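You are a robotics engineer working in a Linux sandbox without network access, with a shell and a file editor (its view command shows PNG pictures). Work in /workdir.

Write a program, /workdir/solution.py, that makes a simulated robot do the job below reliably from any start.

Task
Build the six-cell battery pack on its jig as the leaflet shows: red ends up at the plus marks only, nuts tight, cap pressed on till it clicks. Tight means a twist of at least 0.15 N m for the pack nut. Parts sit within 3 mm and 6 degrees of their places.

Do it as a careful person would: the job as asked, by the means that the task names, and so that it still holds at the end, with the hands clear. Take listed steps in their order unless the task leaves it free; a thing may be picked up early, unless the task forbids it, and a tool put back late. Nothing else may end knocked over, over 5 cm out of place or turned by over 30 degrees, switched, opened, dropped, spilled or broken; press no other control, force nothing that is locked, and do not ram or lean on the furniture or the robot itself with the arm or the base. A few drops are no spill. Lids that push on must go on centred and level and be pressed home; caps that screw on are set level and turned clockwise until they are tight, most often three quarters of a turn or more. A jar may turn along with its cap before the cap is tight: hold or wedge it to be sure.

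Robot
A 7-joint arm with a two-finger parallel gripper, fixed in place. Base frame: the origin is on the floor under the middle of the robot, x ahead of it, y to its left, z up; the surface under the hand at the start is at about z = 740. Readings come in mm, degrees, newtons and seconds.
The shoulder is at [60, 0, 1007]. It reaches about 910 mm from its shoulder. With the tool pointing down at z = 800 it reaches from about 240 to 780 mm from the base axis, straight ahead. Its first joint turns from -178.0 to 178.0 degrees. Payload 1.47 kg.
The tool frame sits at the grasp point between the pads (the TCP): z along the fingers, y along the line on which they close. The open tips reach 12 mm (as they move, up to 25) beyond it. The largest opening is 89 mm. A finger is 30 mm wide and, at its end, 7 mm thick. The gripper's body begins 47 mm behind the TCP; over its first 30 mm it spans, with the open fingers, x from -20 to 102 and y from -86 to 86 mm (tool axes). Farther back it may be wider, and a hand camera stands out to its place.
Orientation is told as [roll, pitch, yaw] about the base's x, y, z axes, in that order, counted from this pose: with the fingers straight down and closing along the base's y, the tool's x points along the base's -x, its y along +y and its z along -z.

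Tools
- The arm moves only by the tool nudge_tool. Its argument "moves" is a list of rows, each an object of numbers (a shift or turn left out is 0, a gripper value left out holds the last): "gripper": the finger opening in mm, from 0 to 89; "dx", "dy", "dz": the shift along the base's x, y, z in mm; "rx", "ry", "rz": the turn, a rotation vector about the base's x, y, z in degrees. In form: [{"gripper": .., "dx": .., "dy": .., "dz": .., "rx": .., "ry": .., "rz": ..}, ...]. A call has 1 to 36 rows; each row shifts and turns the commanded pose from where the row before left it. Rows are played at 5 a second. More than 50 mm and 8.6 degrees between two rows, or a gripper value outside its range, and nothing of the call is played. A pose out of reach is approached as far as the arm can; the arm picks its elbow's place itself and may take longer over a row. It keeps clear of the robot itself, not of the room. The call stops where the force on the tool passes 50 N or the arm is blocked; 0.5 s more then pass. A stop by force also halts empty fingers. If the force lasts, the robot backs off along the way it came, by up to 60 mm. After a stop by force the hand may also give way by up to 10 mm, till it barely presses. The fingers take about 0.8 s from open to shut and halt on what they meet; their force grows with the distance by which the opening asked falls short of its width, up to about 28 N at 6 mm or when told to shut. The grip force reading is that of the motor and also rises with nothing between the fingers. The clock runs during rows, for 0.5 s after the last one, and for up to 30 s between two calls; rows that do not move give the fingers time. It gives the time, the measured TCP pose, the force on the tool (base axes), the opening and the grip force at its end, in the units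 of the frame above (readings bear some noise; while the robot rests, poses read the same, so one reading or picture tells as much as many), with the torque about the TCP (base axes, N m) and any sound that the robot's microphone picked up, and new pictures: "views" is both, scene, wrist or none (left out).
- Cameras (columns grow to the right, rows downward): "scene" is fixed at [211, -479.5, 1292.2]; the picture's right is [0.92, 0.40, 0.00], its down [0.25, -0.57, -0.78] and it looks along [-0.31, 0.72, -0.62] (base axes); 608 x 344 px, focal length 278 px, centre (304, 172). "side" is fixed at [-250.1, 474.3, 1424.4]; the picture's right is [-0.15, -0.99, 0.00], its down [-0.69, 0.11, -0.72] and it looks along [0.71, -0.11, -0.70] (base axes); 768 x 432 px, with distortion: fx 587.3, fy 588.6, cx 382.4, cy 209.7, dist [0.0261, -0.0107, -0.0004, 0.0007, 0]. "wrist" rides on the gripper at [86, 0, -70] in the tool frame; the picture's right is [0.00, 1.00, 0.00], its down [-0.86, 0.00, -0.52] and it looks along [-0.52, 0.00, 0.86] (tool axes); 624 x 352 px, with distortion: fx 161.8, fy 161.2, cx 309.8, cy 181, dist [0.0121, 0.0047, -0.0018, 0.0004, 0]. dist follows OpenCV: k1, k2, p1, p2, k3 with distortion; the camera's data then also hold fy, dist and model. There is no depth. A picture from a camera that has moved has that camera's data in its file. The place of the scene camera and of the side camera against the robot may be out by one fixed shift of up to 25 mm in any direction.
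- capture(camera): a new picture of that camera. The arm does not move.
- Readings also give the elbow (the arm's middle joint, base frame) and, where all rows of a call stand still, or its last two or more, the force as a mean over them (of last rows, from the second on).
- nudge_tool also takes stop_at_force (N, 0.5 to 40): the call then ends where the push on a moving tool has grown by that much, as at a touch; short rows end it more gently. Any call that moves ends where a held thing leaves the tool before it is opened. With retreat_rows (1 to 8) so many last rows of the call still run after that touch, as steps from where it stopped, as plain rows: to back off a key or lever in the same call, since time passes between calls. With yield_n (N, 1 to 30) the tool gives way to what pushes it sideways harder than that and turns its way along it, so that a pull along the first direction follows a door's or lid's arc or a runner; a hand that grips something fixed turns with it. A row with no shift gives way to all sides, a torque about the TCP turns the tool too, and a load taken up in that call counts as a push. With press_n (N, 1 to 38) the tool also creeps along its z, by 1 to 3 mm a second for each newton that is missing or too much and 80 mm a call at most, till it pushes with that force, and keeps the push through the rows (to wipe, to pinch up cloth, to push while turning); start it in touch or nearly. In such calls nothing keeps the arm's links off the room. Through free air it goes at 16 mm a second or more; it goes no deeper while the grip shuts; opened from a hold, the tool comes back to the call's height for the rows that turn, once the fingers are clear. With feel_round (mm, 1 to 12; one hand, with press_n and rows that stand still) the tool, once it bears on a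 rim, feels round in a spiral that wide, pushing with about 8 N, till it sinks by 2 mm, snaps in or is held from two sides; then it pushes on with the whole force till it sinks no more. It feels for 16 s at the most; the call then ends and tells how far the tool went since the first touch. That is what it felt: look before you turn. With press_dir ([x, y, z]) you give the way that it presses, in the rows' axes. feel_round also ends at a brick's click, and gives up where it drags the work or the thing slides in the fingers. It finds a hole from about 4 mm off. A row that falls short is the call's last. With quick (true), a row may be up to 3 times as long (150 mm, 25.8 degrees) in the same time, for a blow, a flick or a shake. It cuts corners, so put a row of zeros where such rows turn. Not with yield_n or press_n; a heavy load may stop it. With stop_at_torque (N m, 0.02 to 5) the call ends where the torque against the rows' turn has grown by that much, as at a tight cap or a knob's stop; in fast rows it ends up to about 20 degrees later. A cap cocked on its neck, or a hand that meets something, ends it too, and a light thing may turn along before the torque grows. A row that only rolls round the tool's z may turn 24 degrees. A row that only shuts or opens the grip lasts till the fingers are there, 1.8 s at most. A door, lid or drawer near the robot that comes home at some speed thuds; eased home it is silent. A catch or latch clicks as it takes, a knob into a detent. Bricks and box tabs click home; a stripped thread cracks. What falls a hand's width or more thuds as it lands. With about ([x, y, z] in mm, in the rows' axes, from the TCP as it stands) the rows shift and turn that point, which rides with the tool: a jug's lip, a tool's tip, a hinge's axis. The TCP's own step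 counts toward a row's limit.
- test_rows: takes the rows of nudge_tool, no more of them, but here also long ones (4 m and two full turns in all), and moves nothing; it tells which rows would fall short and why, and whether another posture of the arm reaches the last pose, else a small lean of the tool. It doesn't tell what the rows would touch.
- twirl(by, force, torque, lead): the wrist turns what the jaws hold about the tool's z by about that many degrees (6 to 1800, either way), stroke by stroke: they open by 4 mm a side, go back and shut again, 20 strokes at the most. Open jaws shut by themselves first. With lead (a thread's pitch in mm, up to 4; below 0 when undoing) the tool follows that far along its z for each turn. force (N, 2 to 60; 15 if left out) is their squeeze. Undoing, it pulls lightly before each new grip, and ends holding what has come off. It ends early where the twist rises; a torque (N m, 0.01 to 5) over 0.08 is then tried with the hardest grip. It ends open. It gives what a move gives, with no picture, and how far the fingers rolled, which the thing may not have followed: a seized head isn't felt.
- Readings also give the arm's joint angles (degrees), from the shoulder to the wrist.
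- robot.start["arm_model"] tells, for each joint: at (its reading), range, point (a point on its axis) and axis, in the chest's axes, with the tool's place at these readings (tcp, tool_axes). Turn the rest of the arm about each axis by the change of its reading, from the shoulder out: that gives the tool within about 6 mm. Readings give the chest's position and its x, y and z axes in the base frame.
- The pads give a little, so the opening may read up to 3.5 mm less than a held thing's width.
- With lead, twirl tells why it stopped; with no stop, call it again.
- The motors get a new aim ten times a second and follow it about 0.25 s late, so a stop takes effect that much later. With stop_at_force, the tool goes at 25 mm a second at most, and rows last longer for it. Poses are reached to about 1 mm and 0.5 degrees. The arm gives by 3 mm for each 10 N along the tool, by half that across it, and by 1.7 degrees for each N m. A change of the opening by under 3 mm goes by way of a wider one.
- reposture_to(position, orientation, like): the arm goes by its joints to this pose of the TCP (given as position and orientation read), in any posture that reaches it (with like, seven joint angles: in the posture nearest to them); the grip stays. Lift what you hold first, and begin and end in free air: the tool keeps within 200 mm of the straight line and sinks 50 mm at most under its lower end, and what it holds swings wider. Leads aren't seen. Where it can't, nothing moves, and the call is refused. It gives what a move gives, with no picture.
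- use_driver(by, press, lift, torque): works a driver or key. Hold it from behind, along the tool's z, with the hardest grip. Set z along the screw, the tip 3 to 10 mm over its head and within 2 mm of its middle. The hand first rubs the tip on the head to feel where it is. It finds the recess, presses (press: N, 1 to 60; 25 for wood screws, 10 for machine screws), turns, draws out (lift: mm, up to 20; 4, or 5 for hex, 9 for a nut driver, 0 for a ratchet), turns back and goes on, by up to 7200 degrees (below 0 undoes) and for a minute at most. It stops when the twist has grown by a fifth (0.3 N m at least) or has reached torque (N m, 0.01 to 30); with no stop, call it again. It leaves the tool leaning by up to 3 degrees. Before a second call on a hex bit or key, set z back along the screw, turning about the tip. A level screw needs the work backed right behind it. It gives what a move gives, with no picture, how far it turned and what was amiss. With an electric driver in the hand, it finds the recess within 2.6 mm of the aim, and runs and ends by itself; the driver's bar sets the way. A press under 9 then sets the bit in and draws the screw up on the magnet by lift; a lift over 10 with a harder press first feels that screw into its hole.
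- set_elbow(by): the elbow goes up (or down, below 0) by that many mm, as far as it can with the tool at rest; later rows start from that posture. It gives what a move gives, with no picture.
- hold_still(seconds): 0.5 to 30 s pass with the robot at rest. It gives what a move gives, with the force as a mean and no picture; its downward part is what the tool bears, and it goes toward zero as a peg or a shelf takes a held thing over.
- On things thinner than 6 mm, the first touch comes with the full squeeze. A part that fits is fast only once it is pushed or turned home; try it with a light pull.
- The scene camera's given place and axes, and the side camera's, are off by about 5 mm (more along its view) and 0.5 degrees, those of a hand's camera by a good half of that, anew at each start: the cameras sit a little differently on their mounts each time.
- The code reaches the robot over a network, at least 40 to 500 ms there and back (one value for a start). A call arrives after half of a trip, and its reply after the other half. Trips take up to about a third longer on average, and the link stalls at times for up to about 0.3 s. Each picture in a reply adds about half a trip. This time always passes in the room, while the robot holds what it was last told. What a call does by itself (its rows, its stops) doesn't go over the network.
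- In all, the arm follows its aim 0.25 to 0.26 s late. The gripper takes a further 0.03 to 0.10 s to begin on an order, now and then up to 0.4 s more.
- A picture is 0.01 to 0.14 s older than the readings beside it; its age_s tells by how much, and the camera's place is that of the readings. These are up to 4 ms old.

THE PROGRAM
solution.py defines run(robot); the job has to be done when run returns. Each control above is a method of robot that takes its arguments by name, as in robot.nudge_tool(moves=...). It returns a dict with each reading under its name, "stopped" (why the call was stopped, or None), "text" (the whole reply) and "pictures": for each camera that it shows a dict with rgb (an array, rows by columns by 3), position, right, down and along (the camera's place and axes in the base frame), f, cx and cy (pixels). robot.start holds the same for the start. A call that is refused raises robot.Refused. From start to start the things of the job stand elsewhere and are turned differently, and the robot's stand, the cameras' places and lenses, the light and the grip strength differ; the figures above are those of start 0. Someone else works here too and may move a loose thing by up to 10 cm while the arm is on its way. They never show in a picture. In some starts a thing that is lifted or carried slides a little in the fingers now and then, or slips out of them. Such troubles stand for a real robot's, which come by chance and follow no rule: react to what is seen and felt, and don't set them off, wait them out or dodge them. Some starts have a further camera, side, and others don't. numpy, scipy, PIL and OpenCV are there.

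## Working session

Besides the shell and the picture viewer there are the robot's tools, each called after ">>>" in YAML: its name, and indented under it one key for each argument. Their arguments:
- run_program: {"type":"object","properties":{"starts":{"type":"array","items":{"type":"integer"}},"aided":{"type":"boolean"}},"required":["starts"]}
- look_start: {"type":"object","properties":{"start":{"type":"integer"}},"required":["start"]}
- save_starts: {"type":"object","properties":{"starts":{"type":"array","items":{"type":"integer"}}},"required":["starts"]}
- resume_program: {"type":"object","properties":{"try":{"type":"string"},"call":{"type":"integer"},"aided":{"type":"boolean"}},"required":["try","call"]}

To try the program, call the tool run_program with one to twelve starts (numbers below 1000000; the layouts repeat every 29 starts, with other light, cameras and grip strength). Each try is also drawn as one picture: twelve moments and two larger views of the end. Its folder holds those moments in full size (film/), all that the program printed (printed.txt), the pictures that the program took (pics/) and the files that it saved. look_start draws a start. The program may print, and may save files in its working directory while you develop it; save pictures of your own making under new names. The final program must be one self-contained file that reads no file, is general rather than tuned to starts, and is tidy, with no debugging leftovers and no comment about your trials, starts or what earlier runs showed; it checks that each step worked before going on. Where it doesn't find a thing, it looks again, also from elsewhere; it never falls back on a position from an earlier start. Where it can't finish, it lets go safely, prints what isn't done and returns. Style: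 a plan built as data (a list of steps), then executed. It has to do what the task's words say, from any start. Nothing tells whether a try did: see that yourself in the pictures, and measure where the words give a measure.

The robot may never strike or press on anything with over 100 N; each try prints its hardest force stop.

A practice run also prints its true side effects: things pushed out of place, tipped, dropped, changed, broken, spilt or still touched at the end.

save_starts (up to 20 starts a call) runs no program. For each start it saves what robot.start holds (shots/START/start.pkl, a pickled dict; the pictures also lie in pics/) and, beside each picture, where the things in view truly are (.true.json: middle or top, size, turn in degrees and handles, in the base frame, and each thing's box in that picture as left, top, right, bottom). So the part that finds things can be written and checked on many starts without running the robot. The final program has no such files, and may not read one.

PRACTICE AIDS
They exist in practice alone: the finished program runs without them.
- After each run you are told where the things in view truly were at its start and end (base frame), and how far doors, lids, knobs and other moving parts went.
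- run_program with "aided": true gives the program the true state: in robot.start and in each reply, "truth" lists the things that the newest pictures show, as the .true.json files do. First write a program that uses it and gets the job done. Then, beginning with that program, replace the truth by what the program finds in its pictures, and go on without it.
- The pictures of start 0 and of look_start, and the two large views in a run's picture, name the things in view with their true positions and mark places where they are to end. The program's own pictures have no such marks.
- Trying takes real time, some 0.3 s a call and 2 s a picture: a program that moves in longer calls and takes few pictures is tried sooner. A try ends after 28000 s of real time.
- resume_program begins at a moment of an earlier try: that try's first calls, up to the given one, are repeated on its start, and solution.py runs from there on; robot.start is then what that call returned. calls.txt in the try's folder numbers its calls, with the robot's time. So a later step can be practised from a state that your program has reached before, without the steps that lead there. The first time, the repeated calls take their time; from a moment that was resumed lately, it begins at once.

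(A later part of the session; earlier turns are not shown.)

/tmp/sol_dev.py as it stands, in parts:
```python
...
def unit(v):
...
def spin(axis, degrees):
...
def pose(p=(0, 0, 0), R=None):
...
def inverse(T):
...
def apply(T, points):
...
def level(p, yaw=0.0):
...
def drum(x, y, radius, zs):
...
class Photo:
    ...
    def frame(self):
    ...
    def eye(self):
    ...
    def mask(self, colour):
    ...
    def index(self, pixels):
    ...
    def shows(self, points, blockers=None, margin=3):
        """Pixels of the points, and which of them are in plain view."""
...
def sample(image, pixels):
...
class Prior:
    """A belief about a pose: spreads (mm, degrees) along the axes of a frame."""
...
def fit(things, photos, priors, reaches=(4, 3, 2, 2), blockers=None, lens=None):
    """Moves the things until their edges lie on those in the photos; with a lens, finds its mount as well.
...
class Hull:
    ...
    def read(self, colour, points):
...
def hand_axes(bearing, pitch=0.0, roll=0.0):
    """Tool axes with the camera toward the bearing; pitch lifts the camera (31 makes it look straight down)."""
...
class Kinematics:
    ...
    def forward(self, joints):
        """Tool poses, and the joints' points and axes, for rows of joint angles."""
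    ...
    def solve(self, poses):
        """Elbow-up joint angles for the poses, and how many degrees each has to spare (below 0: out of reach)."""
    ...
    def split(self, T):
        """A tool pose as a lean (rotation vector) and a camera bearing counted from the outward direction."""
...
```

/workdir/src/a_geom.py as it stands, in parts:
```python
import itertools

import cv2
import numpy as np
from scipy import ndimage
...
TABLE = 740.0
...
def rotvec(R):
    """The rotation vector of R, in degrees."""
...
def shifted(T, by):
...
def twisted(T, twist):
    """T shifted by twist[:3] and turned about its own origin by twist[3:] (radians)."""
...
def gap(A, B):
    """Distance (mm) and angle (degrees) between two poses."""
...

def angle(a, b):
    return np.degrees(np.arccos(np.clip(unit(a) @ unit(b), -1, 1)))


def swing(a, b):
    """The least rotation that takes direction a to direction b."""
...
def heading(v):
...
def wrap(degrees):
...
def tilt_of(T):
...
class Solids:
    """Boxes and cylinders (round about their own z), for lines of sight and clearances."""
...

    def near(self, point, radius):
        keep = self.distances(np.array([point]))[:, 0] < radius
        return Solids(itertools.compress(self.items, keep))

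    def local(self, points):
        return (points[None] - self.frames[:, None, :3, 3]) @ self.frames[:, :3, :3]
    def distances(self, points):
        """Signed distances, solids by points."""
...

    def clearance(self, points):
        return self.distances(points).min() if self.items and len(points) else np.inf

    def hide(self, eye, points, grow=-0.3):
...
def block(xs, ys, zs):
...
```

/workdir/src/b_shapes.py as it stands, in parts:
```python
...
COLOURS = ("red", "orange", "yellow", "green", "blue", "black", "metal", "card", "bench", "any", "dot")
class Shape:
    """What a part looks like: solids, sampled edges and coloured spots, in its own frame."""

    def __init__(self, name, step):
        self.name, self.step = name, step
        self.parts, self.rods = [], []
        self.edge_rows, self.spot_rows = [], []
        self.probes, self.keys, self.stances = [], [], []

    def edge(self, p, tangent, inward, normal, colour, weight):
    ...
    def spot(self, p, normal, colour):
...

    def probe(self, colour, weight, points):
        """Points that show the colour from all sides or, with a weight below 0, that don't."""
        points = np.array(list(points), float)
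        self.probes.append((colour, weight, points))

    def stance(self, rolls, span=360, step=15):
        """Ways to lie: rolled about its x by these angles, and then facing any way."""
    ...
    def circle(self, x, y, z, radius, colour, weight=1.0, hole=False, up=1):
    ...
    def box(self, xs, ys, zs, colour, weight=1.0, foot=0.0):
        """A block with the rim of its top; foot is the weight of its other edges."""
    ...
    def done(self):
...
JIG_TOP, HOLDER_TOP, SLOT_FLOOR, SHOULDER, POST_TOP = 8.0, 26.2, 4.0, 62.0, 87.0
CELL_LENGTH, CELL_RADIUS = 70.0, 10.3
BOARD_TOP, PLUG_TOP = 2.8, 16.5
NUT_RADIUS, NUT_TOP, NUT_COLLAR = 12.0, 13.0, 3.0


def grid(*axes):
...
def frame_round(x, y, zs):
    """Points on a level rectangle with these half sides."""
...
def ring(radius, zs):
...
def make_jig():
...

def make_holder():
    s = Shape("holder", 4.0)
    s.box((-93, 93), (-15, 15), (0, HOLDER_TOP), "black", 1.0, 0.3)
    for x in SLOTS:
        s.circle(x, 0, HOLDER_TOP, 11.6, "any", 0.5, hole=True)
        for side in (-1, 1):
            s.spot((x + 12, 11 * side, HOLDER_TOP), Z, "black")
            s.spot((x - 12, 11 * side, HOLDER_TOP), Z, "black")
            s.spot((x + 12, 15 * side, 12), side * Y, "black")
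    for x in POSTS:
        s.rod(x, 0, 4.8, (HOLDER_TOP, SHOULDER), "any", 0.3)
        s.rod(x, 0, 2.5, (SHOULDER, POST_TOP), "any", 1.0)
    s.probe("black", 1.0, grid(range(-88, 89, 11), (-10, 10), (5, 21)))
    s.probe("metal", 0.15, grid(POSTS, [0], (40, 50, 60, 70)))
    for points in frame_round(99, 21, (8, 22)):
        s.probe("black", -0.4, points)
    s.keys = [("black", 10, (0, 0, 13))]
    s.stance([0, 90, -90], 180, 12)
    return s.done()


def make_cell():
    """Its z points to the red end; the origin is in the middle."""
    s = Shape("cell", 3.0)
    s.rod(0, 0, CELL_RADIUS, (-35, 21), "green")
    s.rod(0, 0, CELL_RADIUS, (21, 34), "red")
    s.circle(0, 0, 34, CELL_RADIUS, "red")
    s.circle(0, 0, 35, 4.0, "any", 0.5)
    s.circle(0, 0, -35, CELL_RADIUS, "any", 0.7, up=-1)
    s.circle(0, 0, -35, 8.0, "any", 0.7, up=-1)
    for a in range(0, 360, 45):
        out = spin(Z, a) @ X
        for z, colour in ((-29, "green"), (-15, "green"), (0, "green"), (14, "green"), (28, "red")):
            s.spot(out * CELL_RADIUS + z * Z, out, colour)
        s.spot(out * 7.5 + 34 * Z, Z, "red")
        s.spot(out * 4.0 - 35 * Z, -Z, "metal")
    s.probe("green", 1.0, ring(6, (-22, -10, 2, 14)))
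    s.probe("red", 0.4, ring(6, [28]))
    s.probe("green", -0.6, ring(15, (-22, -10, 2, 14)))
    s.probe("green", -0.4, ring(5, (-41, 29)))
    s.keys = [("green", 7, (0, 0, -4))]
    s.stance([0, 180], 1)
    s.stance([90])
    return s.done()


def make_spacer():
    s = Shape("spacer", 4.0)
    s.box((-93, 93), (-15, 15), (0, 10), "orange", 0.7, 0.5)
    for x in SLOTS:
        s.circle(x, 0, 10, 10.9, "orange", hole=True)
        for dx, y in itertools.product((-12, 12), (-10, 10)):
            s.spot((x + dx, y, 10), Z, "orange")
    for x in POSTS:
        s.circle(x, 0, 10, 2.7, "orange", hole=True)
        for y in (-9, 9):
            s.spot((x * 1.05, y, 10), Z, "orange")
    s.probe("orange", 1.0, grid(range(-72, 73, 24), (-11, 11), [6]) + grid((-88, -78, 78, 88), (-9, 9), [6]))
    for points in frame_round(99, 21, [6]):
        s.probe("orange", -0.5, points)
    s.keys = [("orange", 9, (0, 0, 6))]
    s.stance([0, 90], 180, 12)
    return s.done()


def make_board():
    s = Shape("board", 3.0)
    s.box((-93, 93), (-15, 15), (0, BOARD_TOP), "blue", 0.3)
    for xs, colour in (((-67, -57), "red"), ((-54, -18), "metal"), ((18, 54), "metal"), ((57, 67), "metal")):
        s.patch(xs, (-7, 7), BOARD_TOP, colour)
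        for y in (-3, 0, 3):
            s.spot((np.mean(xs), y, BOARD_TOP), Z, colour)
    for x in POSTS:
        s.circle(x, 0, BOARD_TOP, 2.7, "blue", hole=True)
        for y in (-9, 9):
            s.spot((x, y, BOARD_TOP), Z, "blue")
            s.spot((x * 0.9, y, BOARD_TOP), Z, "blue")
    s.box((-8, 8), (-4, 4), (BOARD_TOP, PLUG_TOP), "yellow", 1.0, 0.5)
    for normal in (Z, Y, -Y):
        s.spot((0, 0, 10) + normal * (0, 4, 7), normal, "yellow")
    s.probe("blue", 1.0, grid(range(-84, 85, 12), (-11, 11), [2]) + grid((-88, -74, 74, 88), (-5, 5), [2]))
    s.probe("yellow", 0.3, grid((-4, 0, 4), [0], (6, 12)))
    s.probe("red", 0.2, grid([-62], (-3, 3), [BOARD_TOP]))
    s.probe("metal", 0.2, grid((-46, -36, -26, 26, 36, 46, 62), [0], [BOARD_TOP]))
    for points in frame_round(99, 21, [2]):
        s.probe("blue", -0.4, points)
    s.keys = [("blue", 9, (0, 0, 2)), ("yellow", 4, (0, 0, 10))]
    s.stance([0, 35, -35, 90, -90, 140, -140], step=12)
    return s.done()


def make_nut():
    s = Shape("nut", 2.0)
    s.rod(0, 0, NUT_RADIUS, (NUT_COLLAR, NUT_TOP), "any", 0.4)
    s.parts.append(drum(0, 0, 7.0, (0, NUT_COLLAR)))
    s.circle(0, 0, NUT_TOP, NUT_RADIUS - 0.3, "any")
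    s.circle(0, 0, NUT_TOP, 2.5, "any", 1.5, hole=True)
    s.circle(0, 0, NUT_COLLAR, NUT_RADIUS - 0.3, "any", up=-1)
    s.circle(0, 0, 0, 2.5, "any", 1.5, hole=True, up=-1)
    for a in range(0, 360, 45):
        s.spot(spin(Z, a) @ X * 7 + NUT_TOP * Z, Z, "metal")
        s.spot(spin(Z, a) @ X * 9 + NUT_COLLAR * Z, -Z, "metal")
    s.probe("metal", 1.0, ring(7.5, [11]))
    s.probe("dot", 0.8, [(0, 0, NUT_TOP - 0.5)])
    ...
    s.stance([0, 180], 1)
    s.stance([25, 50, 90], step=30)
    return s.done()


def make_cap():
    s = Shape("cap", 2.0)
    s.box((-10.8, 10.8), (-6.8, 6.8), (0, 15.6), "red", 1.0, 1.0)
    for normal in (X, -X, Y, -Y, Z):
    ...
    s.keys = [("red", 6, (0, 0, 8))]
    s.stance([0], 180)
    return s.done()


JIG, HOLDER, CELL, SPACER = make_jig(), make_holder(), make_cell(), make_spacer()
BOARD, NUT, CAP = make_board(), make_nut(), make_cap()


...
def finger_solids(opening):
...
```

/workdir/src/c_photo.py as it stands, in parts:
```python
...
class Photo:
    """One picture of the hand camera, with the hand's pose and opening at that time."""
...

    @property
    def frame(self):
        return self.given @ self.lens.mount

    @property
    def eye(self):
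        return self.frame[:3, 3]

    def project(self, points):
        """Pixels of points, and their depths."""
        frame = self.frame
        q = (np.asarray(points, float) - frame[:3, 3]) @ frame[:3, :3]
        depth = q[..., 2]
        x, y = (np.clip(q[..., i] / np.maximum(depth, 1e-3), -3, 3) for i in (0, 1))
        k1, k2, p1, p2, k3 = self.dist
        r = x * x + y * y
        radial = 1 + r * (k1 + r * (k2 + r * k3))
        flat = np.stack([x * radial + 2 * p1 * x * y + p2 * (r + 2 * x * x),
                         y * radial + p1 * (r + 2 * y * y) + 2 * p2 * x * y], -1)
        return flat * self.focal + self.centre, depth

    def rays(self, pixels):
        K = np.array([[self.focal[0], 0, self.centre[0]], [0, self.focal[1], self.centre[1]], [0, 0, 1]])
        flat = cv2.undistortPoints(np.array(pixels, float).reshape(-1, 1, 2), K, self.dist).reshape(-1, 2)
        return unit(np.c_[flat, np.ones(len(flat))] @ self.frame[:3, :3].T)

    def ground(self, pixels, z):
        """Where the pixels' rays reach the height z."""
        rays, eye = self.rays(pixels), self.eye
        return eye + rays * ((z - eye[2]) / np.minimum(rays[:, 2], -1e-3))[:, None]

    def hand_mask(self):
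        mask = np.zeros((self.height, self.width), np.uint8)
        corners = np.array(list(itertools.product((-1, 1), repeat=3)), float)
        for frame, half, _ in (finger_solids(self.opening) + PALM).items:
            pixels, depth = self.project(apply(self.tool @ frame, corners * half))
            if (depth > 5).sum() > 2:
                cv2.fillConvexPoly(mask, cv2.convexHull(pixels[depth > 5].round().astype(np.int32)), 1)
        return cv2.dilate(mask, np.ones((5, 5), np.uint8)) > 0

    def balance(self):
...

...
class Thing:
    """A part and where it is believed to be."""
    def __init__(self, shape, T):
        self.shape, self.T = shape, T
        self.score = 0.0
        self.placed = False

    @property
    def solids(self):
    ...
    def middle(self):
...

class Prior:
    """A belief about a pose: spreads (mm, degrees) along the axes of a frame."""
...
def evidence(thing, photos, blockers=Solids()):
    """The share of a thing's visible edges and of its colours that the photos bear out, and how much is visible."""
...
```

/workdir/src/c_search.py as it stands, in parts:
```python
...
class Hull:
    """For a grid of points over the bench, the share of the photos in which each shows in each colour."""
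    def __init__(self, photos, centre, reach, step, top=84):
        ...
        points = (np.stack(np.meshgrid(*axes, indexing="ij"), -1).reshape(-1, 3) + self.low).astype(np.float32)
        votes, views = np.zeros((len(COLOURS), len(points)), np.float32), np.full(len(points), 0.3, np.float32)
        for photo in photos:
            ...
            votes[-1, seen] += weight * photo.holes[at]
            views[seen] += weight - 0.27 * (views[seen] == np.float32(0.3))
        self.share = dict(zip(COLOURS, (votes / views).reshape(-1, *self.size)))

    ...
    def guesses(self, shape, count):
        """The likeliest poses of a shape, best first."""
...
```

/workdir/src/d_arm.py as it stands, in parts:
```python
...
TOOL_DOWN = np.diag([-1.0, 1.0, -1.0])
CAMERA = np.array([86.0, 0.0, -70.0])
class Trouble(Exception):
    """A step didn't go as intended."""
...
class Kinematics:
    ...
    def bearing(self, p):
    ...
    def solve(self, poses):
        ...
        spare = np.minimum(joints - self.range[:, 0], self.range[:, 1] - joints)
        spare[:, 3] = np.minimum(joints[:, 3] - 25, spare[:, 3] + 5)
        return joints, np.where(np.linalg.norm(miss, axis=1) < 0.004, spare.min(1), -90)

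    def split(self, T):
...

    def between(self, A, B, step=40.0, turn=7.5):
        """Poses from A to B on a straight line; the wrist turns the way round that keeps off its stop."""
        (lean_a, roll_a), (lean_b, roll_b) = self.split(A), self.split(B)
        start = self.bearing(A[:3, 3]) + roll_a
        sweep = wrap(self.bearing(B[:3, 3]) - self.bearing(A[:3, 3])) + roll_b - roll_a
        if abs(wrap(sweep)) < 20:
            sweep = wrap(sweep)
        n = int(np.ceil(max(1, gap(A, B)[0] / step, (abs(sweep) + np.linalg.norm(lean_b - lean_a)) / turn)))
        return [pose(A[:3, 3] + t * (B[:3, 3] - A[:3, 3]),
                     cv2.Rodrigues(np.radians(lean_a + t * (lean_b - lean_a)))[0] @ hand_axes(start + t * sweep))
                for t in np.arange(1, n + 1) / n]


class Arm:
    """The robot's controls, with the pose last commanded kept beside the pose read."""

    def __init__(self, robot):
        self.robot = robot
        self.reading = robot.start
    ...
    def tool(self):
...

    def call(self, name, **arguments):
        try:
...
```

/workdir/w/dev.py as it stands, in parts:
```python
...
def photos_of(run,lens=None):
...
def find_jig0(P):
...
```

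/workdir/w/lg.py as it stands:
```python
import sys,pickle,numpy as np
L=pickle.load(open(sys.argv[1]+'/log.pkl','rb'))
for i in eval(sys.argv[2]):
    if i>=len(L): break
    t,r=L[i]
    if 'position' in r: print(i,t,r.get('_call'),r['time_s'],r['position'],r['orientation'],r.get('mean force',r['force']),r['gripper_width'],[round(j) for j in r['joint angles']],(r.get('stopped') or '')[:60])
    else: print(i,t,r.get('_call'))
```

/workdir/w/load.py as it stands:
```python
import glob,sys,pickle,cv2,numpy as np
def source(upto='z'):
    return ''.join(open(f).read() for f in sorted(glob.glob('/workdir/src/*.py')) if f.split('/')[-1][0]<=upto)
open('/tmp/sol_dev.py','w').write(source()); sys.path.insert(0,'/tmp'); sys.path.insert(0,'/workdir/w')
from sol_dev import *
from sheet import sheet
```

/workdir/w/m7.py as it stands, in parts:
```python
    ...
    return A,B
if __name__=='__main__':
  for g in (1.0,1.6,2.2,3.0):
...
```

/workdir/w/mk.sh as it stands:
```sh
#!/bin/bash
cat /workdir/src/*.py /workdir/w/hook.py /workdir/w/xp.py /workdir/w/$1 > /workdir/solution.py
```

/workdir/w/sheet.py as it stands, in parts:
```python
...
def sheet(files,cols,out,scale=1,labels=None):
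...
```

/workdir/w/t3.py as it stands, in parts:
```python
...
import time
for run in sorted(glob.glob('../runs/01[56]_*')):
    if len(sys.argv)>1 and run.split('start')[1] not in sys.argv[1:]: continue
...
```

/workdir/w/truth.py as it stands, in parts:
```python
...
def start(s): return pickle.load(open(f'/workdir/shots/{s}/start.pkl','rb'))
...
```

View /workdir/w/a.png

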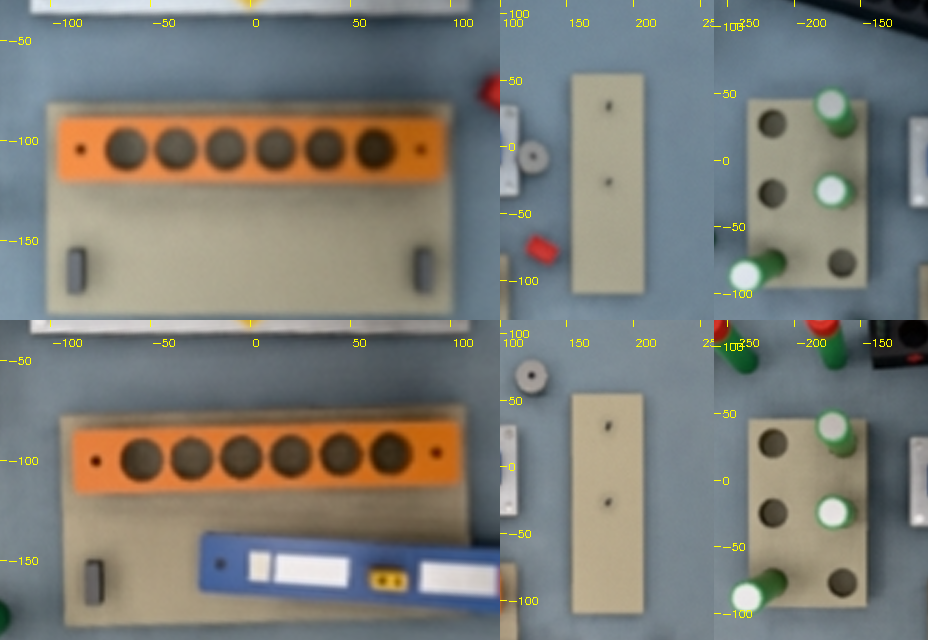

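```bash
cd /workdir/w && cat > t5.py <<'E'
from dev import *
import time
def stereo(a,b):
    right=unit(b.eye-a.eye)
    if right@a.frame[:3,0]<0: return stereo(b,a)
    ahead=unit(np.cross(right,a.frame[:3,1])); axes=np.array([right,np.cross(ahead,right),ahead])
    f=a.focal[0]; D=96
    u,v=np.meshgrid(np.arange(-D,a.width),np.arange(a.height))
    rays=np.stack([(u-a.centre[0])/f,(v-a.centre[1])/f,np.ones(u.shape)],-1)@axes
    ims=[];oks=[]
    for p in (a,b):
        px,seen=p.shows(p.eye+100*rays)
        ims.append(np.clip(sample(p.balanced,px)*seen[...,None],0,255).astype(np.uint8)); oks.append(seen)
    m=cv2.StereoSGBM_create(0,D,5,P1=300,P2=2400,disp12MaxDiff=1,uniquenessRatio=15,speckleWindowSize=150,speckleRange=2,mode=cv2.STEREO_SGBM_MODE_HH)
    d=m.compute(*ims)/16.
    grey=cv2.cvtColor(ims[0],cv2.COLOR_RGB2GRAY).astype(np.float32)
    tex=cv2.blur(np.abs(cv2.Sobel(cv2.GaussianBlur(grey,(0,0),1),-1,1,0))/8,(3,3))
    ok=(d>8)&(cv2.erode(oks[0].astype(np.uint8),np.ones((9,9)))>0)&(tex>1.5)
    ok&=cv2.erode(oks[1].astype(np.uint8),np.ones((9,9)))[v,np.clip(u+D-d.round().astype(int),0,d.shape[1]-1)]>0
    return a.eye+rays[ok]*(f*np.linalg.norm(b.eye-a.eye)/d[ok])[:,None]
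def topmap(pts,T,res=2):
    q=apply(inverse(T),pts); q=q[np.argsort(q[:,2])]
    im=np.zeros((720//res,900//res,3),np.uint8)
    u=((q[:,0]+450)/res).astype(int); v=((380-q[:,1])/res).astype(int); ok=(u>=0)&(u<im.shape[1]-1)&(v>=0)&(v<im.shape[0]-1)&(q[:,2]>-15)
    col=cv2.applyColorMap(np.clip(q[:,2]*1.5+20,0,255).astype(np.uint8)[:,None],cv2.COLORMAP_TURBO)[:,0]
    im[v[ok],u[ok]]=col[ok]
    return im
if __name__=='__main__':
  ims=[]
  for run in sorted(glob.glob('../runs/01[56]_*'))[:6]:
    P,lens=photos_of(run); jig=find_jig0(P[-4:])
    fit([jig],P,[Prior(jig.T,(8,8,1),(.1,.1,5))],(6,5,4,3,2,2),lens=lens); t=time.time()
    S=P[-8:]; pts=np.concatenate([stereo(S[i],S[i+1]) for i in (0,2,4)]); print(len(pts),time.time()-t)
    pts=pts[pts[:,2]>725]
    veto=np.zeros(len(pts))
    for p in S:
        px,seen=p.shows(pts); veto+=seen&(cv2.erode(p.mask('bench').astype(np.uint8),np.ones((3,3)))>0)[p.index(px)]
    ims.append(topmap(pts[veto<1],jig.T))
  sheet(ims,3,'a.png',1)
E
python3 t5.py
```

```text
119262 0.747143030166626
130442 0.7478413581848145
139013 0.7229659557342529
125216 0.7691576480865479
130190 0.6499297618865967
129015 0.7496612071990967
```

View /workdir/w/a.png

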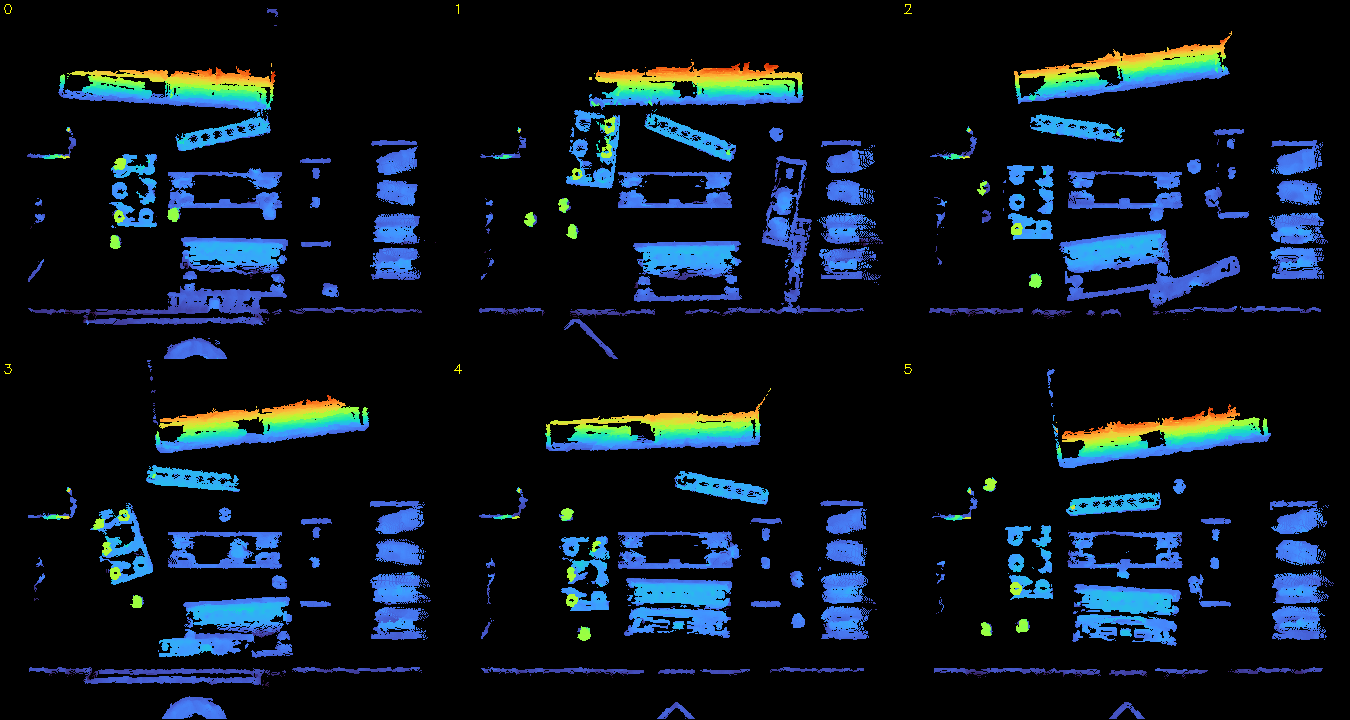

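```bash
cd /workdir && cp -r src src_v1 && python3 - <<'E'
import re
p='src/b_shapes.py'; s=open(p).read()
s=s.replace('''    def __init__(self, name, step):
        self.name, self.step = name, step
        self.parts, self.rods = [], []
        self.edge_rows, self.spot_rows = [], []
        self.probes, self.keys, self.stances = [], [], []
''','''    def __init__(self, name, step, twins=(0,), ups=(Z,), slack=2.0):
        """twins: turns about z that look alike; ups: its axes that may point up at rest, to within slack degrees."""
        self.name, self.step = name, step
        self.twins, self.ups, self.slack = [level((0, 0, 0), yaw) for yaw in twins], np.array(ups), slack
        self.round = len(twins) > 2
        self.parts, self.rods = [], []
        self.edge_rows, self.spot_rows = [], []
        self.probes, self.keys, self.stances, self.grips = [], [], [], []
''')
s=s.replace('''    def probe(self, colour, weight, points):
        """Points that show the colour from all sides or, with a weight below 0, that don't."""
        points = np.array(list(points), float)
        self.probes.append((colour, weight, points))
''','''    def probe(self, colours, weight, points):
        """Points that show one of the colours from all sides or, with a weight below 0, that don't."""
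        self.probes += [(colour, weight, np.array(points, float)) for colour in colours.split()]

    def grip(self, point, yaw, width, bites, cost=0.0):
        """Fingers may close on the point along this heading, with their tips past it by one of the bites."""
        for twin in self.twins[:12] if self.round else [np.eye(4)]:
            self.grips.append((np.array(point, float), twin[:3, :3] @ spin(Z, yaw) @ X, width, bites, cost))
''')
s=s.replace('''CELL_LENGTH, CELL_RADIUS = 70.0, 10.3
''','''CELL_RADIUS = 10.3
''')
s=s.replace('''NUT_RADIUS, NUT_TOP, NUT_COLLAR = 12.0, 13.0, 3.0
''','''NUT_RADIUS, NUT_TOP, NUT_COLLAR = 12.0, 13.0, 3.0
EITHER_WAY, ANY_WAY = (0, 180), range(0, 360, 15)
''')
s=s.replace('''def make_holder():
    s = Shape("holder", 4.0)''','''def make_plate(name, x, y, top):
    s = Shape(name, 5.0, EITHER_WAY)
    s.box((-x, x), (-y, y), (0, top), "card", 1.0, 0.3)
    inner = grid(np.linspace(8 - x, x - 8, 5), np.linspace(8 - y, y - 8, 5), [top])
    for point in inner:
        s.spot(point, Z, "card")
    s.probe("card", 1.0, inner)
    for points in frame_round(x + 8, y + 8, [top]):
        s.probe("card", -0.5, points)
    s.keys = [("card", 0.6 * min(x, y), (0, 0, top))]
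    s.stance([0], 180, 10)
    return s


def make_stand():
    s = make_plate("cell stand", 44, 70, 20)
    for x, y in grid((-26, 26), (-52, 0, 52)):
        s.circle(x, y, 20, 11.2, "any", hole=True)
    return s.done()


def make_tray():
    s = make_plate("parts tray", 105, 55, 6)
    for x, y in grid((-87, 87), (-31, 31)):
        s.box((x - 4, x + 4), (y - 11, y + 11), (6, 15), "any", 0.5)
    s.probe("orange blue", 0.8, grid((-60, -30, 0, 30, 60), (-31, 0, 31), [12]))
    return s.done()


def make_pegboard():
    s = make_plate("nut tray", 28, 85, 6)
    s.parts += [drum(0, y, 2.0, (6, 15)) for y in (-57, 0, 57)]
    return s.done()


def make_holder():
    s = Shape("holder", 4.0, ups=(Z, Y, -Y))''')
s=s.replace('''    s.stance([0, 90, -90], 180, 12)
    return s.done()
''','''    s.stance([0, 90, -90], 180, 12)
    for x in (0, -24, 24):
        s.grip((x, 0, 13), 90, 30, (3, -2), abs(x) / 8)
    return s.done()
''')
s=s.replace('''s = Shape("cell", 3.0)''','''s = Shape("cell", 3.0, ANY_WAY, (Z, Y, -Z), 10.0)''')
s=s.replace('''    s.probe("green", 1.0, ring(6, (-22, -10, 2, 14)))
    s.probe("red", 0.4, ring(6, [28]))
    s.probe("green", -0.6, ring(15, (-22, -10, 2, 14)))
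    s.probe("green", -0.4, ring(5, (-41, 29)))
    s.keys = [("green", 7, (0, 0, -4))]
    s.stance([0, 180], 1)
    s.stance([90])
''','''    s.probe("green", 0.6, ring(6, (-22, -10, 2, 14)))
    s.probe("green red metal", 0.5, ring(5, (-28, -14, 0, 14, 28)))
    s.probe("green red metal", -0.5, ring(16, (-28, -14, 0, 14, 28)))
    s.probe("red", 0.3, ring(7, [31]))
    s.probe("metal", 0.3, ring(4, [-35]))
    s.probe("green", -0.3, ring(5, (-43, 29)))
    s.keys = [("green", 7, (0, 0, -4)), ("red", 6, (0, 0, 30)), ("metal", 6, (0, 0, -35))]
    s.stance([0, 180], 1)
    s.stance([90])
    for z in (-20, 20):
        s.grip((0, 0, z), 0, 21, (10, 6, 2))
''')
s=s.replace('''s = Shape("spacer", 4.0)''','''s = Shape("spacer", 4.0, EITHER_WAY, (Z, Y, -Y))''')
s=s.replace('''    s.stance([0, 90], 180, 12)
''','''    s.stance([0, 90], 180, 12)
    for x in (0, -24, 24):
        s.grip((x, 0, 5), 90, 30, (5, 2.5), abs(x) / 8)
''')
s=s.replace('''    s.stance([0, 35, -35, 90, -90, 140, -140], step=12)
''','''    s.stance([0, 35, -35, 90, -90, 140, -140], step=12)
    s.grip((0, 0, 10), 90, 8, (5, 2))
    s.grip((0, 0, 10), 0, 16, (5, 2), 4.0)
''')
s=s.replace('''s = Shape("nut", 2.0)''','''s = Shape("nut", 2.0, ANY_WAY, (Z, Y, -Z), 4.0)''')
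s=s.replace('''    s.stance([25, 50, 90], step=30)
''','''    s.stance([25, 50, 90], step=30)
    s.grip((0, 0, 8), 0, 24, (4, 1, -2))
''')
s=s.replace('''s = Shape("cap", 2.0)''','''s = Shape("cap", 2.0, EITHER_WAY, (Z, Y, -Y, X, -X, -Z), 10.0)''')
s=s.replace('''    s.stance([0], 180)
    return s.done()
''','''    s.stance([0], 180)
    s.grip((0, 0, 8), 90, 13.8, (3, 0, -3))
    s.grip((0, 0, 8), 0, 21.8, (3, 0, -3), 2.0)
    return s.done()
''')
s=s.replace('''JIG, HOLDER, CELL, SPACER = make_jig(), make_holder(), make_cell(), make_spacer()
BOARD, NUT, CAP = make_board(), make_nut(), make_cap()
''','''JIG, STAND, TRAY, PEGBOARD = make_jig(), make_stand(), make_tray(), make_pegboard()
HOLDER, CELL, SPACER, BOARD, NUT, CAP = make_holder(), make_cell(), make_spacer(), make_board(), make_nut(), make_cap()
''')
open(p,'w').write(s)
E
python3 - <<'E'
import sys; sys.path.insert(0,'/workdir/w')
from load import *
from truth import *
d=start(0); K=Kinematics(d); print(K.range, K.shoulder)
R,p,pts,ax=K.forward(np.array([[0,10,0,110,0,60,0.]])); print(p,pts.round())
for r in (140,160,180,200,240,300,600,700,750,800):
    out=[]
    for b,pit in ((0,0),(90,0),(0,-25),(0,30),(0,60),(90,60)):
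        q,sp=K.solve(pose((60+r,0,775),hand_axes(b,pit))); out.append('%d(%d,%d,%d)'%(sp[0],q[0,1],q[0,3],q[0,5]))
    print(r,out)
E
cd w; python3 lg.py ../runs/006_start10 "range(0,12)" | cut -c1-200
```

```text
[[-175.  175.]
 [-116.  118.]
 [-175.  175.]
 [  -3.  181.]
 [-175.  175.]
 [ -95.  178.]
 [-175.  175.]] [ 6.0100e+01 -1.0000e-01  1.0069e+03]
[[ 5.74034972e+02 -1.51885014e-01  9.35356913e+02]] [[[  60.   -0. 1007.]
  [  60.   -0. 1007.]
  [ 111.   -0. 1295.]
  [ 163.   -0. 1286.]
  [ 498.   -0. 1182.]
  [ 498.   -0. 1182.]
  [ 574.   -0. 1085.]]]
140 ['-10(-74,196,58)', '-10(-74,196,58)', '13(-19,172,52)', '-26(-18,212,-44)', '-52(-71,238,-47)', '0(7,163,67)']
160 ['-5(-52,191,41)', '-5(-52,191,41)', '17(-15,168,51)', '-22(-18,208,-40)', '-51(-74,237,-42)', '1(8,161,67)']
180 ['0(-40,186,33)', '0(-40,186,33)', '20(-11,165,51)', '-20(-22,206,-33)', '-58(102,170,-153)', '3(10,158,67)']
200 ['3(-31,182,29)', '3(-31,182,29)', '24(-7,161,51)', '-20(-43,206,-13)', '-52(95,171,-147)', '4(11,156,68)']
240 ['10(-19,175,24)', '10(-19,175,24)', '32(0,153,52)', '-7(-2,193,-41)', '-39(81,173,-134)', '6(15,150,69)']
300 ['22(-7,163,23)', '22(-7,163,23)', '44(8,141,55)', '3(1,182,-34)', '-20(63,171,-115)', '11(20,141,70)']
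600 ['70(38,95,46)', '70(38,95,46)', '20(65,45,93)', '62(31,123,-5)', '38(46,129,-56)', '39(57,75,82)']
700 ['29(61,54,64)', '29(61,54,64)', '-90(67,42,92)', '73(44,98,6)', '52(54,107,-42)', '-90(96,6,98)']
750 ['-90(82,15,81)', '-90(82,15,81)', '-90(67,41,91)', '57(53,82,14)', '57(60,94,-34)', '-90(98,1,96)']
800 ['-90(67,44,63)', '-90(67,44,63)', '-90(67,41,90)', '36(64,61,24)', '50(67,78,-25)', '-90(74,43,79)']
0 start None 0.0 [480.2, -204.3, 999.3] [0.0, 0.0, 0.0] [1.6, 0.3, -0.7] 88.8 [-25, -2, -1, 113, 0, 68, 154] 
1 go None 2.2 [419.4, -149.7, 1000.5] [0.1, -0.2, -44.9] [0.3, 0.0, 0.3] 88.8 [-94, -37, 58, 127, 31, 77, 175] 
2 go None 4.4 [401.6, -122.6, 898.8] [0.4, 28.4, -87.7] [0.8, 0.6, 0.3] 0.0 [-151, -108, 57, 124, 85, 155, 175] 
3 go None 6.5 [300.0, -117.4, 817.7] [0.1, 30.4, -90.1] [-0.13, -0.06, -0.21] 0.0 [-137, -99, 77, 144, 77, 134, 165] 
4 go None 8.3 [366.7, -119.1, 815.2] [-0.3, 30.3, -90.1] [-0.3, -0.6, -0.1] 0.0 [-140, -106, 75, 135, 88, 142, 176] 
5 go None 10.1 [360.3, -169.1, 775.1] [-0.1, 30.2, -90.0] [-0.08, -0.84, -0.33] 0.0 [-146, -96, 85, 130, 87, 128, 172] 
6 go None 11.2 [384.0, -169.0, 775.8] [-0.2, 30.2, -89.6] [-0.4, -0.5, -0.9] 0.0 [-147, -95, 85, 127, 89, 128, 175] 
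7 go None 13.2 [399.8, -269.1, 776.5] [0.4, 29.9, -89.8] [-0.51, 1.37, 2.98] 0.0 [-166, -93, 85, 109, 89, 126, 174] 
8 go None 14.6 [398.6, -266.1, 777.4] [-0.1, 22.2, -89.8] [-2.4, -0.9, 0.7] 0.0 [-159, -93, 84, 115, 88, 118, 175] 
9 go None 16.6 [332.1, -335.7, 780.9] [-0.1, 15.2, -90.1] [-0.29, -0.64, 0.23] 0.0 [-166, -95, 83, 118, 87, 113, 165] 
10 go None 18.1 [409.6, -315.0, 777.7] [0.3, 18.4, -88.6] [-0.1, 0.8, -0.1] 0.0 [-166, -100, 79, 108, 95, 122, 175] 
11 go None 19.3 [413.1, -306.6, 779.5] [0.4, 19.0, -88.1] [-0.4, 1.3, 0.8] 0.0 [-165, -100, 79, 108, 95, 122, 176] 
```

```bash
cd /workdir && python3 - <<'E'
p='src/a_geom.py'; s=open(p).read()
s=s.replace('''import itertools

import cv2''','''import itertools
from collections import namedtuple

import cv2''')
s=s.replace('''def angle(a, b):''','''def blend(A, B, share):
    return twisted(A, share * np.r_[B[:3, 3] - A[:3, 3], np.radians(rotvec(B[:3, :3] @ A[:3, :3].T))])


def angle(a, b):''')
s=s.replace('''    def near(self, point, radius):''','''    def bounds(self, T=np.eye(4)):
        """The lowest and the highest corner of a box round them all, when carried by T."""
        frames = T @ self.frames
        reach = (np.abs(frames[:, :3, :3]) @ self.half[..., None])[..., 0]
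        return (frames[:, :3, 3] - reach).min(0), (frames[:, :3, 3] + reach).max(0)

    def near(self, point, radius):''')
s=s.replace('''    def near(self, point, radius):
        keep = self.distances(np.array([point]))[:, 0] < radius
        return Solids(itertools.compress(self.items, keep))

''','')
s=s.replace('''    def clearance(self, points):
        return self.distances(points).min() if self.items and len(points) else np.inf
''','''    def clearance(self, points):
        return self.distances(points).min(0, initial=np.inf)
''')
open(p,'w').write(s)

p='src/b_shapes.py'; s=open(p).read()
s+='''HOUSING = Solids([block((-26, 26), (-57, 57), (-77, -43)), block((-44, 44), (-61, 61), (-150, -72)),
                  block((20, 109), (-22, 22), (-120, -50)), drum(0, 0, 55, (-300, -150))])


def hand_solids(opening):
    return finger_solids(opening) + HOUSING
'''
open(p,'w').write(s)

p='src/c_search.py'; s=open(p).read()
s=s.replace('''np.full(len(points), 0.3, np.float32)''','''np.zeros(len(points), np.float32)''')
s=s.replace('''            views[seen] += weight - 0.27 * (views[seen] == np.float32(0.3))
        self.share = dict(zip(COLOURS, (votes / views).reshape(-1, *self.size)))''','''            views[seen] += weight
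        self.share = dict(zip(COLOURS, (votes / (views + 0.03)).reshape(-1, *self.size)))''')
s+='''

def resting_axis(shape, T):
    """The pose with a round part's y turned upward, and the axis of the part that comes nearest to pointing up."""
    if shape.round and 1 < tilt_of(T) < 179:
        T = T @ level((0, 0, 0), heading(T[2, :2]) - 90)
    return T, shape.ups[np.argmax(shape.ups @ T[2, :3])]


def lean_of(thing):
    """How far a thing is from lying flat on one of its faces."""
    T, up = resting_axis(thing.shape, thing.T)
    return angle(T[:3, :3] @ up, Z)


def turned(shape, T, R):
    """The pose T, turned by R about the part's middle."""
    return pose(apply(T, shape.middle) - R @ T[:3, :3] @ shape.middle, R @ T[:3, :3])


def refine(thing, photos, blockers, reaches=(4, 3, 2, 2)):
    """Fits a loose thing to the photos, flat if it is nearly so, and scores it."""
    shape = thing.shape
    fit([thing], photos, [Prior(thing.T, 4, 8)], reaches, [blockers])
    thing.T, up = resting_axis(shape, thing.T)
    if lean_of(thing) < shape.slack:
        thing.T = turned(shape, thing.T, swing(thing.T[:3, :3] @ up, Z))
        fit([thing], photos, [Prior(thing.T, 3, (0.02, 0.02, 5))], (2, 2), [blockers])
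    edges, colours, _ = evidence(thing, photos, blockers)
    thing.score = edges * colours


def detect(shape, count, hull, photos, known):
    """The best fitting things of a shape that don't take up the room of known ones, best first."""
    blockers = solids_of(known)
    core = (shape.skin + shape.middle) / 2
    tries = []
    for likeness, T in hull.guesses(shape, 2 * count + 6):
        thing = Thing(shape, T)
        if likeness > 0.2 and (blockers.clearance(apply(T, core)) < 1.5).mean() < 0.6:
            refine(thing, photos, blockers)
            thing.likeness = hull.likeness(shape, thing.T[None, :3, 3], thing.T[None, :3, :3])[0]
            tries.append(thing)
    found = []
    for thing in sorted(tries, key=lambda t: -t.score * max(t.likeness, 0) ** 0.5):
        if (solids_of(known + found).clearance(apply(thing.T, core)) < 1.5).mean() < 0.3:
            found.append(thing)
    return found


def stereo(left, right, search=96):
    """Surface points from two photos taken side by side."""
    across = unit(right.eye - left.eye)
    if across @ left.frame[:3, 0] < 0:
        return stereo(right, left)
    ahead = unit(np.cross(across, left.frame[:3, 1]))
    focal = left.focal[0]
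    columns, rows = np.meshgrid(np.arange(-search, left.width), np.arange(left.height))
    rays = np.dstack([(columns - left.centre[0]) / focal, (rows - left.centre[1]) / focal, np.ones(rows.shape)])
    rays = rays @ [across, np.cross(ahead, across), ahead]
    images, usable = [], []
    for photo in (left, right):
        pixels, seen = photo.shows(photo.eye + 100 * rays)
        images.append(np.clip(sample(photo.balanced, pixels) * seen[..., None], 0, 255).astype(np.uint8))
        usable.append(ndimage.minimum_filter(seen, 9))
    matcher = cv2.StereoSGBM_create(0, search, 5, P1=300, P2=2400, disp12MaxDiff=1, uniquenessRatio=15,
                                    speckleWindowSize=150, speckleRange=2, mode=cv2.STEREO_SGBM_MODE_HH)
    shift = matcher.compute(*images) / 16
    texture = ndimage.uniform_filter(np.abs(ndimage.gaussian_filter(images[0].mean(2), 1, order=(0, 1))), 3)
    good = (shift > 8) & (texture > 1.2) & usable[0]
    good &= usable[1][rows, np.clip(columns + search - shift.round().astype(int), 0, rows.shape[1] - 1)]
    return left.eye + rays[good] * (focal * np.linalg.norm(right.eye - left.eye) / shift[good])[:, None]
'''
open(p,'w').write(s)

p='src/c_photo.py'; s=open(p).read()
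s=s.replace('''        self.score = 0.0
        self.placed = False
''','''        self.score = self.likeness = 0.0
        self.placed = self.doubtful = False
''')
s=s.replace('''class Prior:''','''def solids_of(things):
    return sum((thing.solids for thing in things), Solids())


class Prior:''')
open(p,'w').write(s)

p='src/d_arm.py'; s=open(p).read()
s=s.replace('''        spare[:, 3] = np.minimum(joints[:, 3] - 25, spare[:, 3] + 5)
        return joints, np.where(np.linalg.norm(miss, axis=1) < 0.004, spare.min(1), -90)
''','''        spare[:, 1] = np.minimum(joints[:, 1] + 45, spare[:, 1])
        spare[:, 3] = np.minimum(joints[:, 3] - 25, spare[:, 3] + 3)
        spare[:, 6] -= 25
        return joints, np.where(np.linalg.norm(miss, axis=1) < 0.004, spare.min(1), -90)

    def strain(self, poses):
        """A cost for each pose that grows toward the ends of the arm's reach."""
        joints, spare = self.solve(poses)
        return np.where(spare < 0, np.inf, (np.maximum(30 - spare, 0) / 10) ** 2 + np.abs(joints[:, 6]) / 150)
''')
a=s.index('    def between('); b=s.index('class Arm:')
s=s[:a]+'''    def between(self, A, B, step=40.0, turn=7.5):
        """Poses from A to B, on an arc round the shoulder; the wrist turns the way that keeps off its stop."""
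        ends = []
        for T in (A, B):
            lean, roll = self.split(T)
            ends.append(np.r_[np.linalg.norm((T[:3, 3] - self.shoulder)[:2]), T[2, 3], self.bearing(T[:3, 3]), roll, lean])
        change = ends[1] - ends[0]
        if abs(wrap(change[3])) < 20:
            change[3] = wrap(change[3])
        n = np.ceil(max(1, gap(A, B)[0] / step, (abs(change[2] + change[3]) + np.linalg.norm(change[4:])) / turn))
        poses = []
        for radius, z, bearing, roll, *lean in ends[0] + np.outer(np.arange(1, n + 1) / n, change):
            place = self.shoulder * (1, 1, 0) + spin(Z, bearing) @ (radius, 0, z)
            poses.append(pose(place, cv2.Rodrigues(np.radians(lean))[0] @ hand_axes(bearing + roll)))
        return poses


'''+s[b:]
a=s.index('    def call(')
s=s[:a]+'''    @property
    def stopped(self):
        return self.reading.get("stopped") or "the pose is out of reach"

    def call(self, name, **arguments):
        try:
            reply = getattr(self.robot, name)(**arguments)
        except self.robot.Refused as refusal:
            raise Trouble(f"{name} was refused: {refusal}") from None
        if "position" in reply:
            self.reading = reply
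        self.heard += str(reply.get("heard") or "")
        return reply

    def lose_aim(self):
        self.aim, self.trust = self.tool, 1

    def photo(self, reply=None):
        reply = reply or self.call("capture", camera="wrist")
        return Photo(reply["pictures"]["wrist"], self.tool, self.opening, self.lens)

    def rows(self, poses):
        rows = []
        for A, B in zip([self.aim] + poses, poses):
            values = np.r_[B[:3, 3].round(1) - A[:3, 3].round(1), rotvec(B[:3, :3] @ A[:3, :3].T)]
            rows.append(dict(zip(("dx", "dy", "dz", "rx", "ry", "rz"), map(float, values.round(4)))))
        return rows

    def follow(self, poses, grip=None, **options):
        """Plays the poses in order; tells whether the last was reached without a stop."""
        for first in range(0, len(poses), 36):
            part = poses[first:first + 36]
            rows = self.rows(part)
            if grip is not None:
                rows[0]["gripper"] = float(grip)
            reply = self.call("nudge_tool", moves=rows, **options)
            if reply["stopped"] or "out of reach" in reply["text"]:
                self.lose_aim()
                return False
            self.aim = part[-1]
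        return True

    def line(self, target, step=40.0, rest=0, **options):
        return self.follow(self.kinematics.between(self.aim, target, step) + [target] * rest, **options)

    def go(self, poses, grip=None):
        """A move through free air; where it ends tells how the commanded pose lies."""
        if not self.follow(poses, grip):
            raise Trouble(f"a move ended early: {self.stopped}")
        self.trust = min(self.trust + 1, 3)
        self.aim = blend(self.aim, self.tool, 1 / self.trust)

    def glide(self, target, step=40.0):
        self.go(self.kinematics.between(self.aim, target, step) + [target])

    def grip(self, opening, rows=1):
        self.call("nudge_tool", moves=[{"gripper": float(opening)}] * rows)
        return self.opening

    def reposture(self, T):
        """Goes to the pose by the joints, with the elbow up."""
        angles = Rotation.from_matrix(T[:3, :3] @ TOOL_DOWN).as_euler("xyz", degrees=True)
        self.call("reposture_to", position=T[:3, 3].tolist(), orientation=angles.tolist(),
                  like=self.kinematics.solve(T)[0][0].tolist())
        self.lose_aim()
'''
open(p,'w').write(s)
E
cat > src/e_bench.py <<'E'


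# ---------------------------------------------------------------- what is on the bench

FIXTURES = (STAND, TRAY, PEGBOARD)
PARTS = ((HOLDER, 1), (SPACER, 1), (BOARD, 1), (CELL, 6), (CAP, 1), (NUT, 2))
OPEN = 89.0


class Obstacles:
    """Surface points of the things about, and of the clutter, to keep a moving body away from."""

    def __init__(self, things, clutter):
        self.things = things
        clouds = [apply(thing.T, thing.shape.skin) for thing in things] + [clutter]
        self.points = np.concatenate(clouds)
        self.owner = np.repeat(np.arange(len(clouds)), [len(cloud) for cloud in clouds])

    def gaps(self, body, poses, limit=20.0):
        """The body's least distance, over the poses, to each thing, then to the clutter, then to the bench."""
        gaps = np.full(len(self.things) + 2, limit)
        low, high = body.bounds()
        for T in poses:
            local = (self.points - T[:3, 3]) @ T[:3, :3]
            near = ((local > low - limit) & (local < high + limit)).all(1)
            np.minimum.at(gaps, self.owner[near], body.clearance(local[near]))
            gaps[-1] = min(gaps[-1], body.bounds(T)[0][2] - TABLE)
        return gaps


class Bench:
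    """The things found so far, points on everything else that stands up, and the bare parts of the bench."""

    def __init__(self):
        self.things = []
        self.clutter = np.zeros((0, 3))
        self.bare = self.corner = None

    def all(self, shape, placed=None):
        return [thing for thing in self.things if thing.shape is shape and placed in (None, thing.placed)]

    def others(self, *things):
        return [thing for thing in self.things if thing not in things]

    def obstacles(self, *without):
        return Obstacles(self.others(*without), self.clutter)

    def add_clutter(self, points, photos):
        """Keeps the points that stand above the bench, where no photo shows the bench through them."""
        points = points[(points[:, 2] > TABLE + 12) & (points[:, 2] < TABLE + 320)]
        for photo in photos:
            pixels, seen = photo.shows(points)
            points = points[~(seen & ndimage.minimum_filter(photo.mask("bench"), 3)[photo.index(pixels)])]
        cells, counts = np.unique((points / 8).round(), axis=0, return_counts=True)
        self.clutter = np.unique(np.r_[self.clutter, 8 * cells[counts > 2]], axis=0)

    def claim(self, thing):
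        """Drops the clutter that is part of a known thing."""
        self.clutter = self.clutter[thing.solids.clearance(self.clutter) > 16]

    def map_bare(self, hull):
        self.bare = ndimage.distance_transform_edt(np.pad(hull.share["bench"][:, :, 0] > 0.5, 1))[1:-1, 1:-1] * hull.step
        self.corner, self.step = hull.low[:2], hull.step

    def room(self, points):
        """How far the bench is bare round each point."""
        at = (points[..., :2] - self.corner) / self.step
        return ndimage.map_coordinates(self.bare, np.moveaxis(at, -1, 0), order=1)
E
cat > w/e12.py <<'E'
def experiment(spy):
    arm=Arm(spy); K=arm.kinematics; bench=Bench()
    P=[arm.photo(spy.start)]
    def view(c,b,pitch):
        R=hand_axes(b,pitch); return pose(np.array(c)-R@CAMERA,R)
    def findjig():
        H=Hull(P,(400,100),520,4,20); out=[]
        for sc,T in H.guesses(JIG,4):
            yaw=heading(T[:3,0])+(180 if T[:2,1]@T[:2,3]<0 else 0)
            j=Thing(JIG,level(np.r_[T[:2,3],740],yaw)); fit([j],P,[Prior(j.T,(8,8,1),(.1,.1,5))],(4,3,2,2)); e=evidence(j,P); out.append((e[0]+0.3*e[1],j))
        return max(out,key=lambda o:o[0])
    e,jig=findjig()
    b=K.bearing(arm.tool[:3,3])
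    arm.follow([shifted(arm.aim,Z*(1040-arm.aim[2,3])*t) for t in (0.33,0.67,1)])
    b=float(np.clip(b,-20,50)); arm.reposture(pose(K.shoulder*(1,1,0)+400*(spin(Z,b)@X)+1020*Z,hand_axes(b+90,20)))
    if e<0.7:
        P.append(arm.photo()); e,jig=findjig()
    yaw=heading(jig.T[:3,0]); spy.tag='survey'
    for x,y,z,side,pitch in ((-30,-110,280,180,25),(-250,-110,300,180,25),(-220,30,300,180,30),(-70,-20,190,180,5),(70,-20,190,0,5),(60,30,280,0,20),(200,-100,300,0,25)):
        for dy in ((0,50) if z>200 else (0,)):
            T=view(apply(jig.T,(x,y+dy,z)),yaw+side,pitch); q,sp=K.solve(T)
            if sp[0]<0: print('spare',x,y,sp)
            try: arm.glide(T)
            except Trouble as t: print(t)
            arm.photo()
E
w/mk.sh e12.py && python3 -c "import solution"
```

```text
(no output)
```

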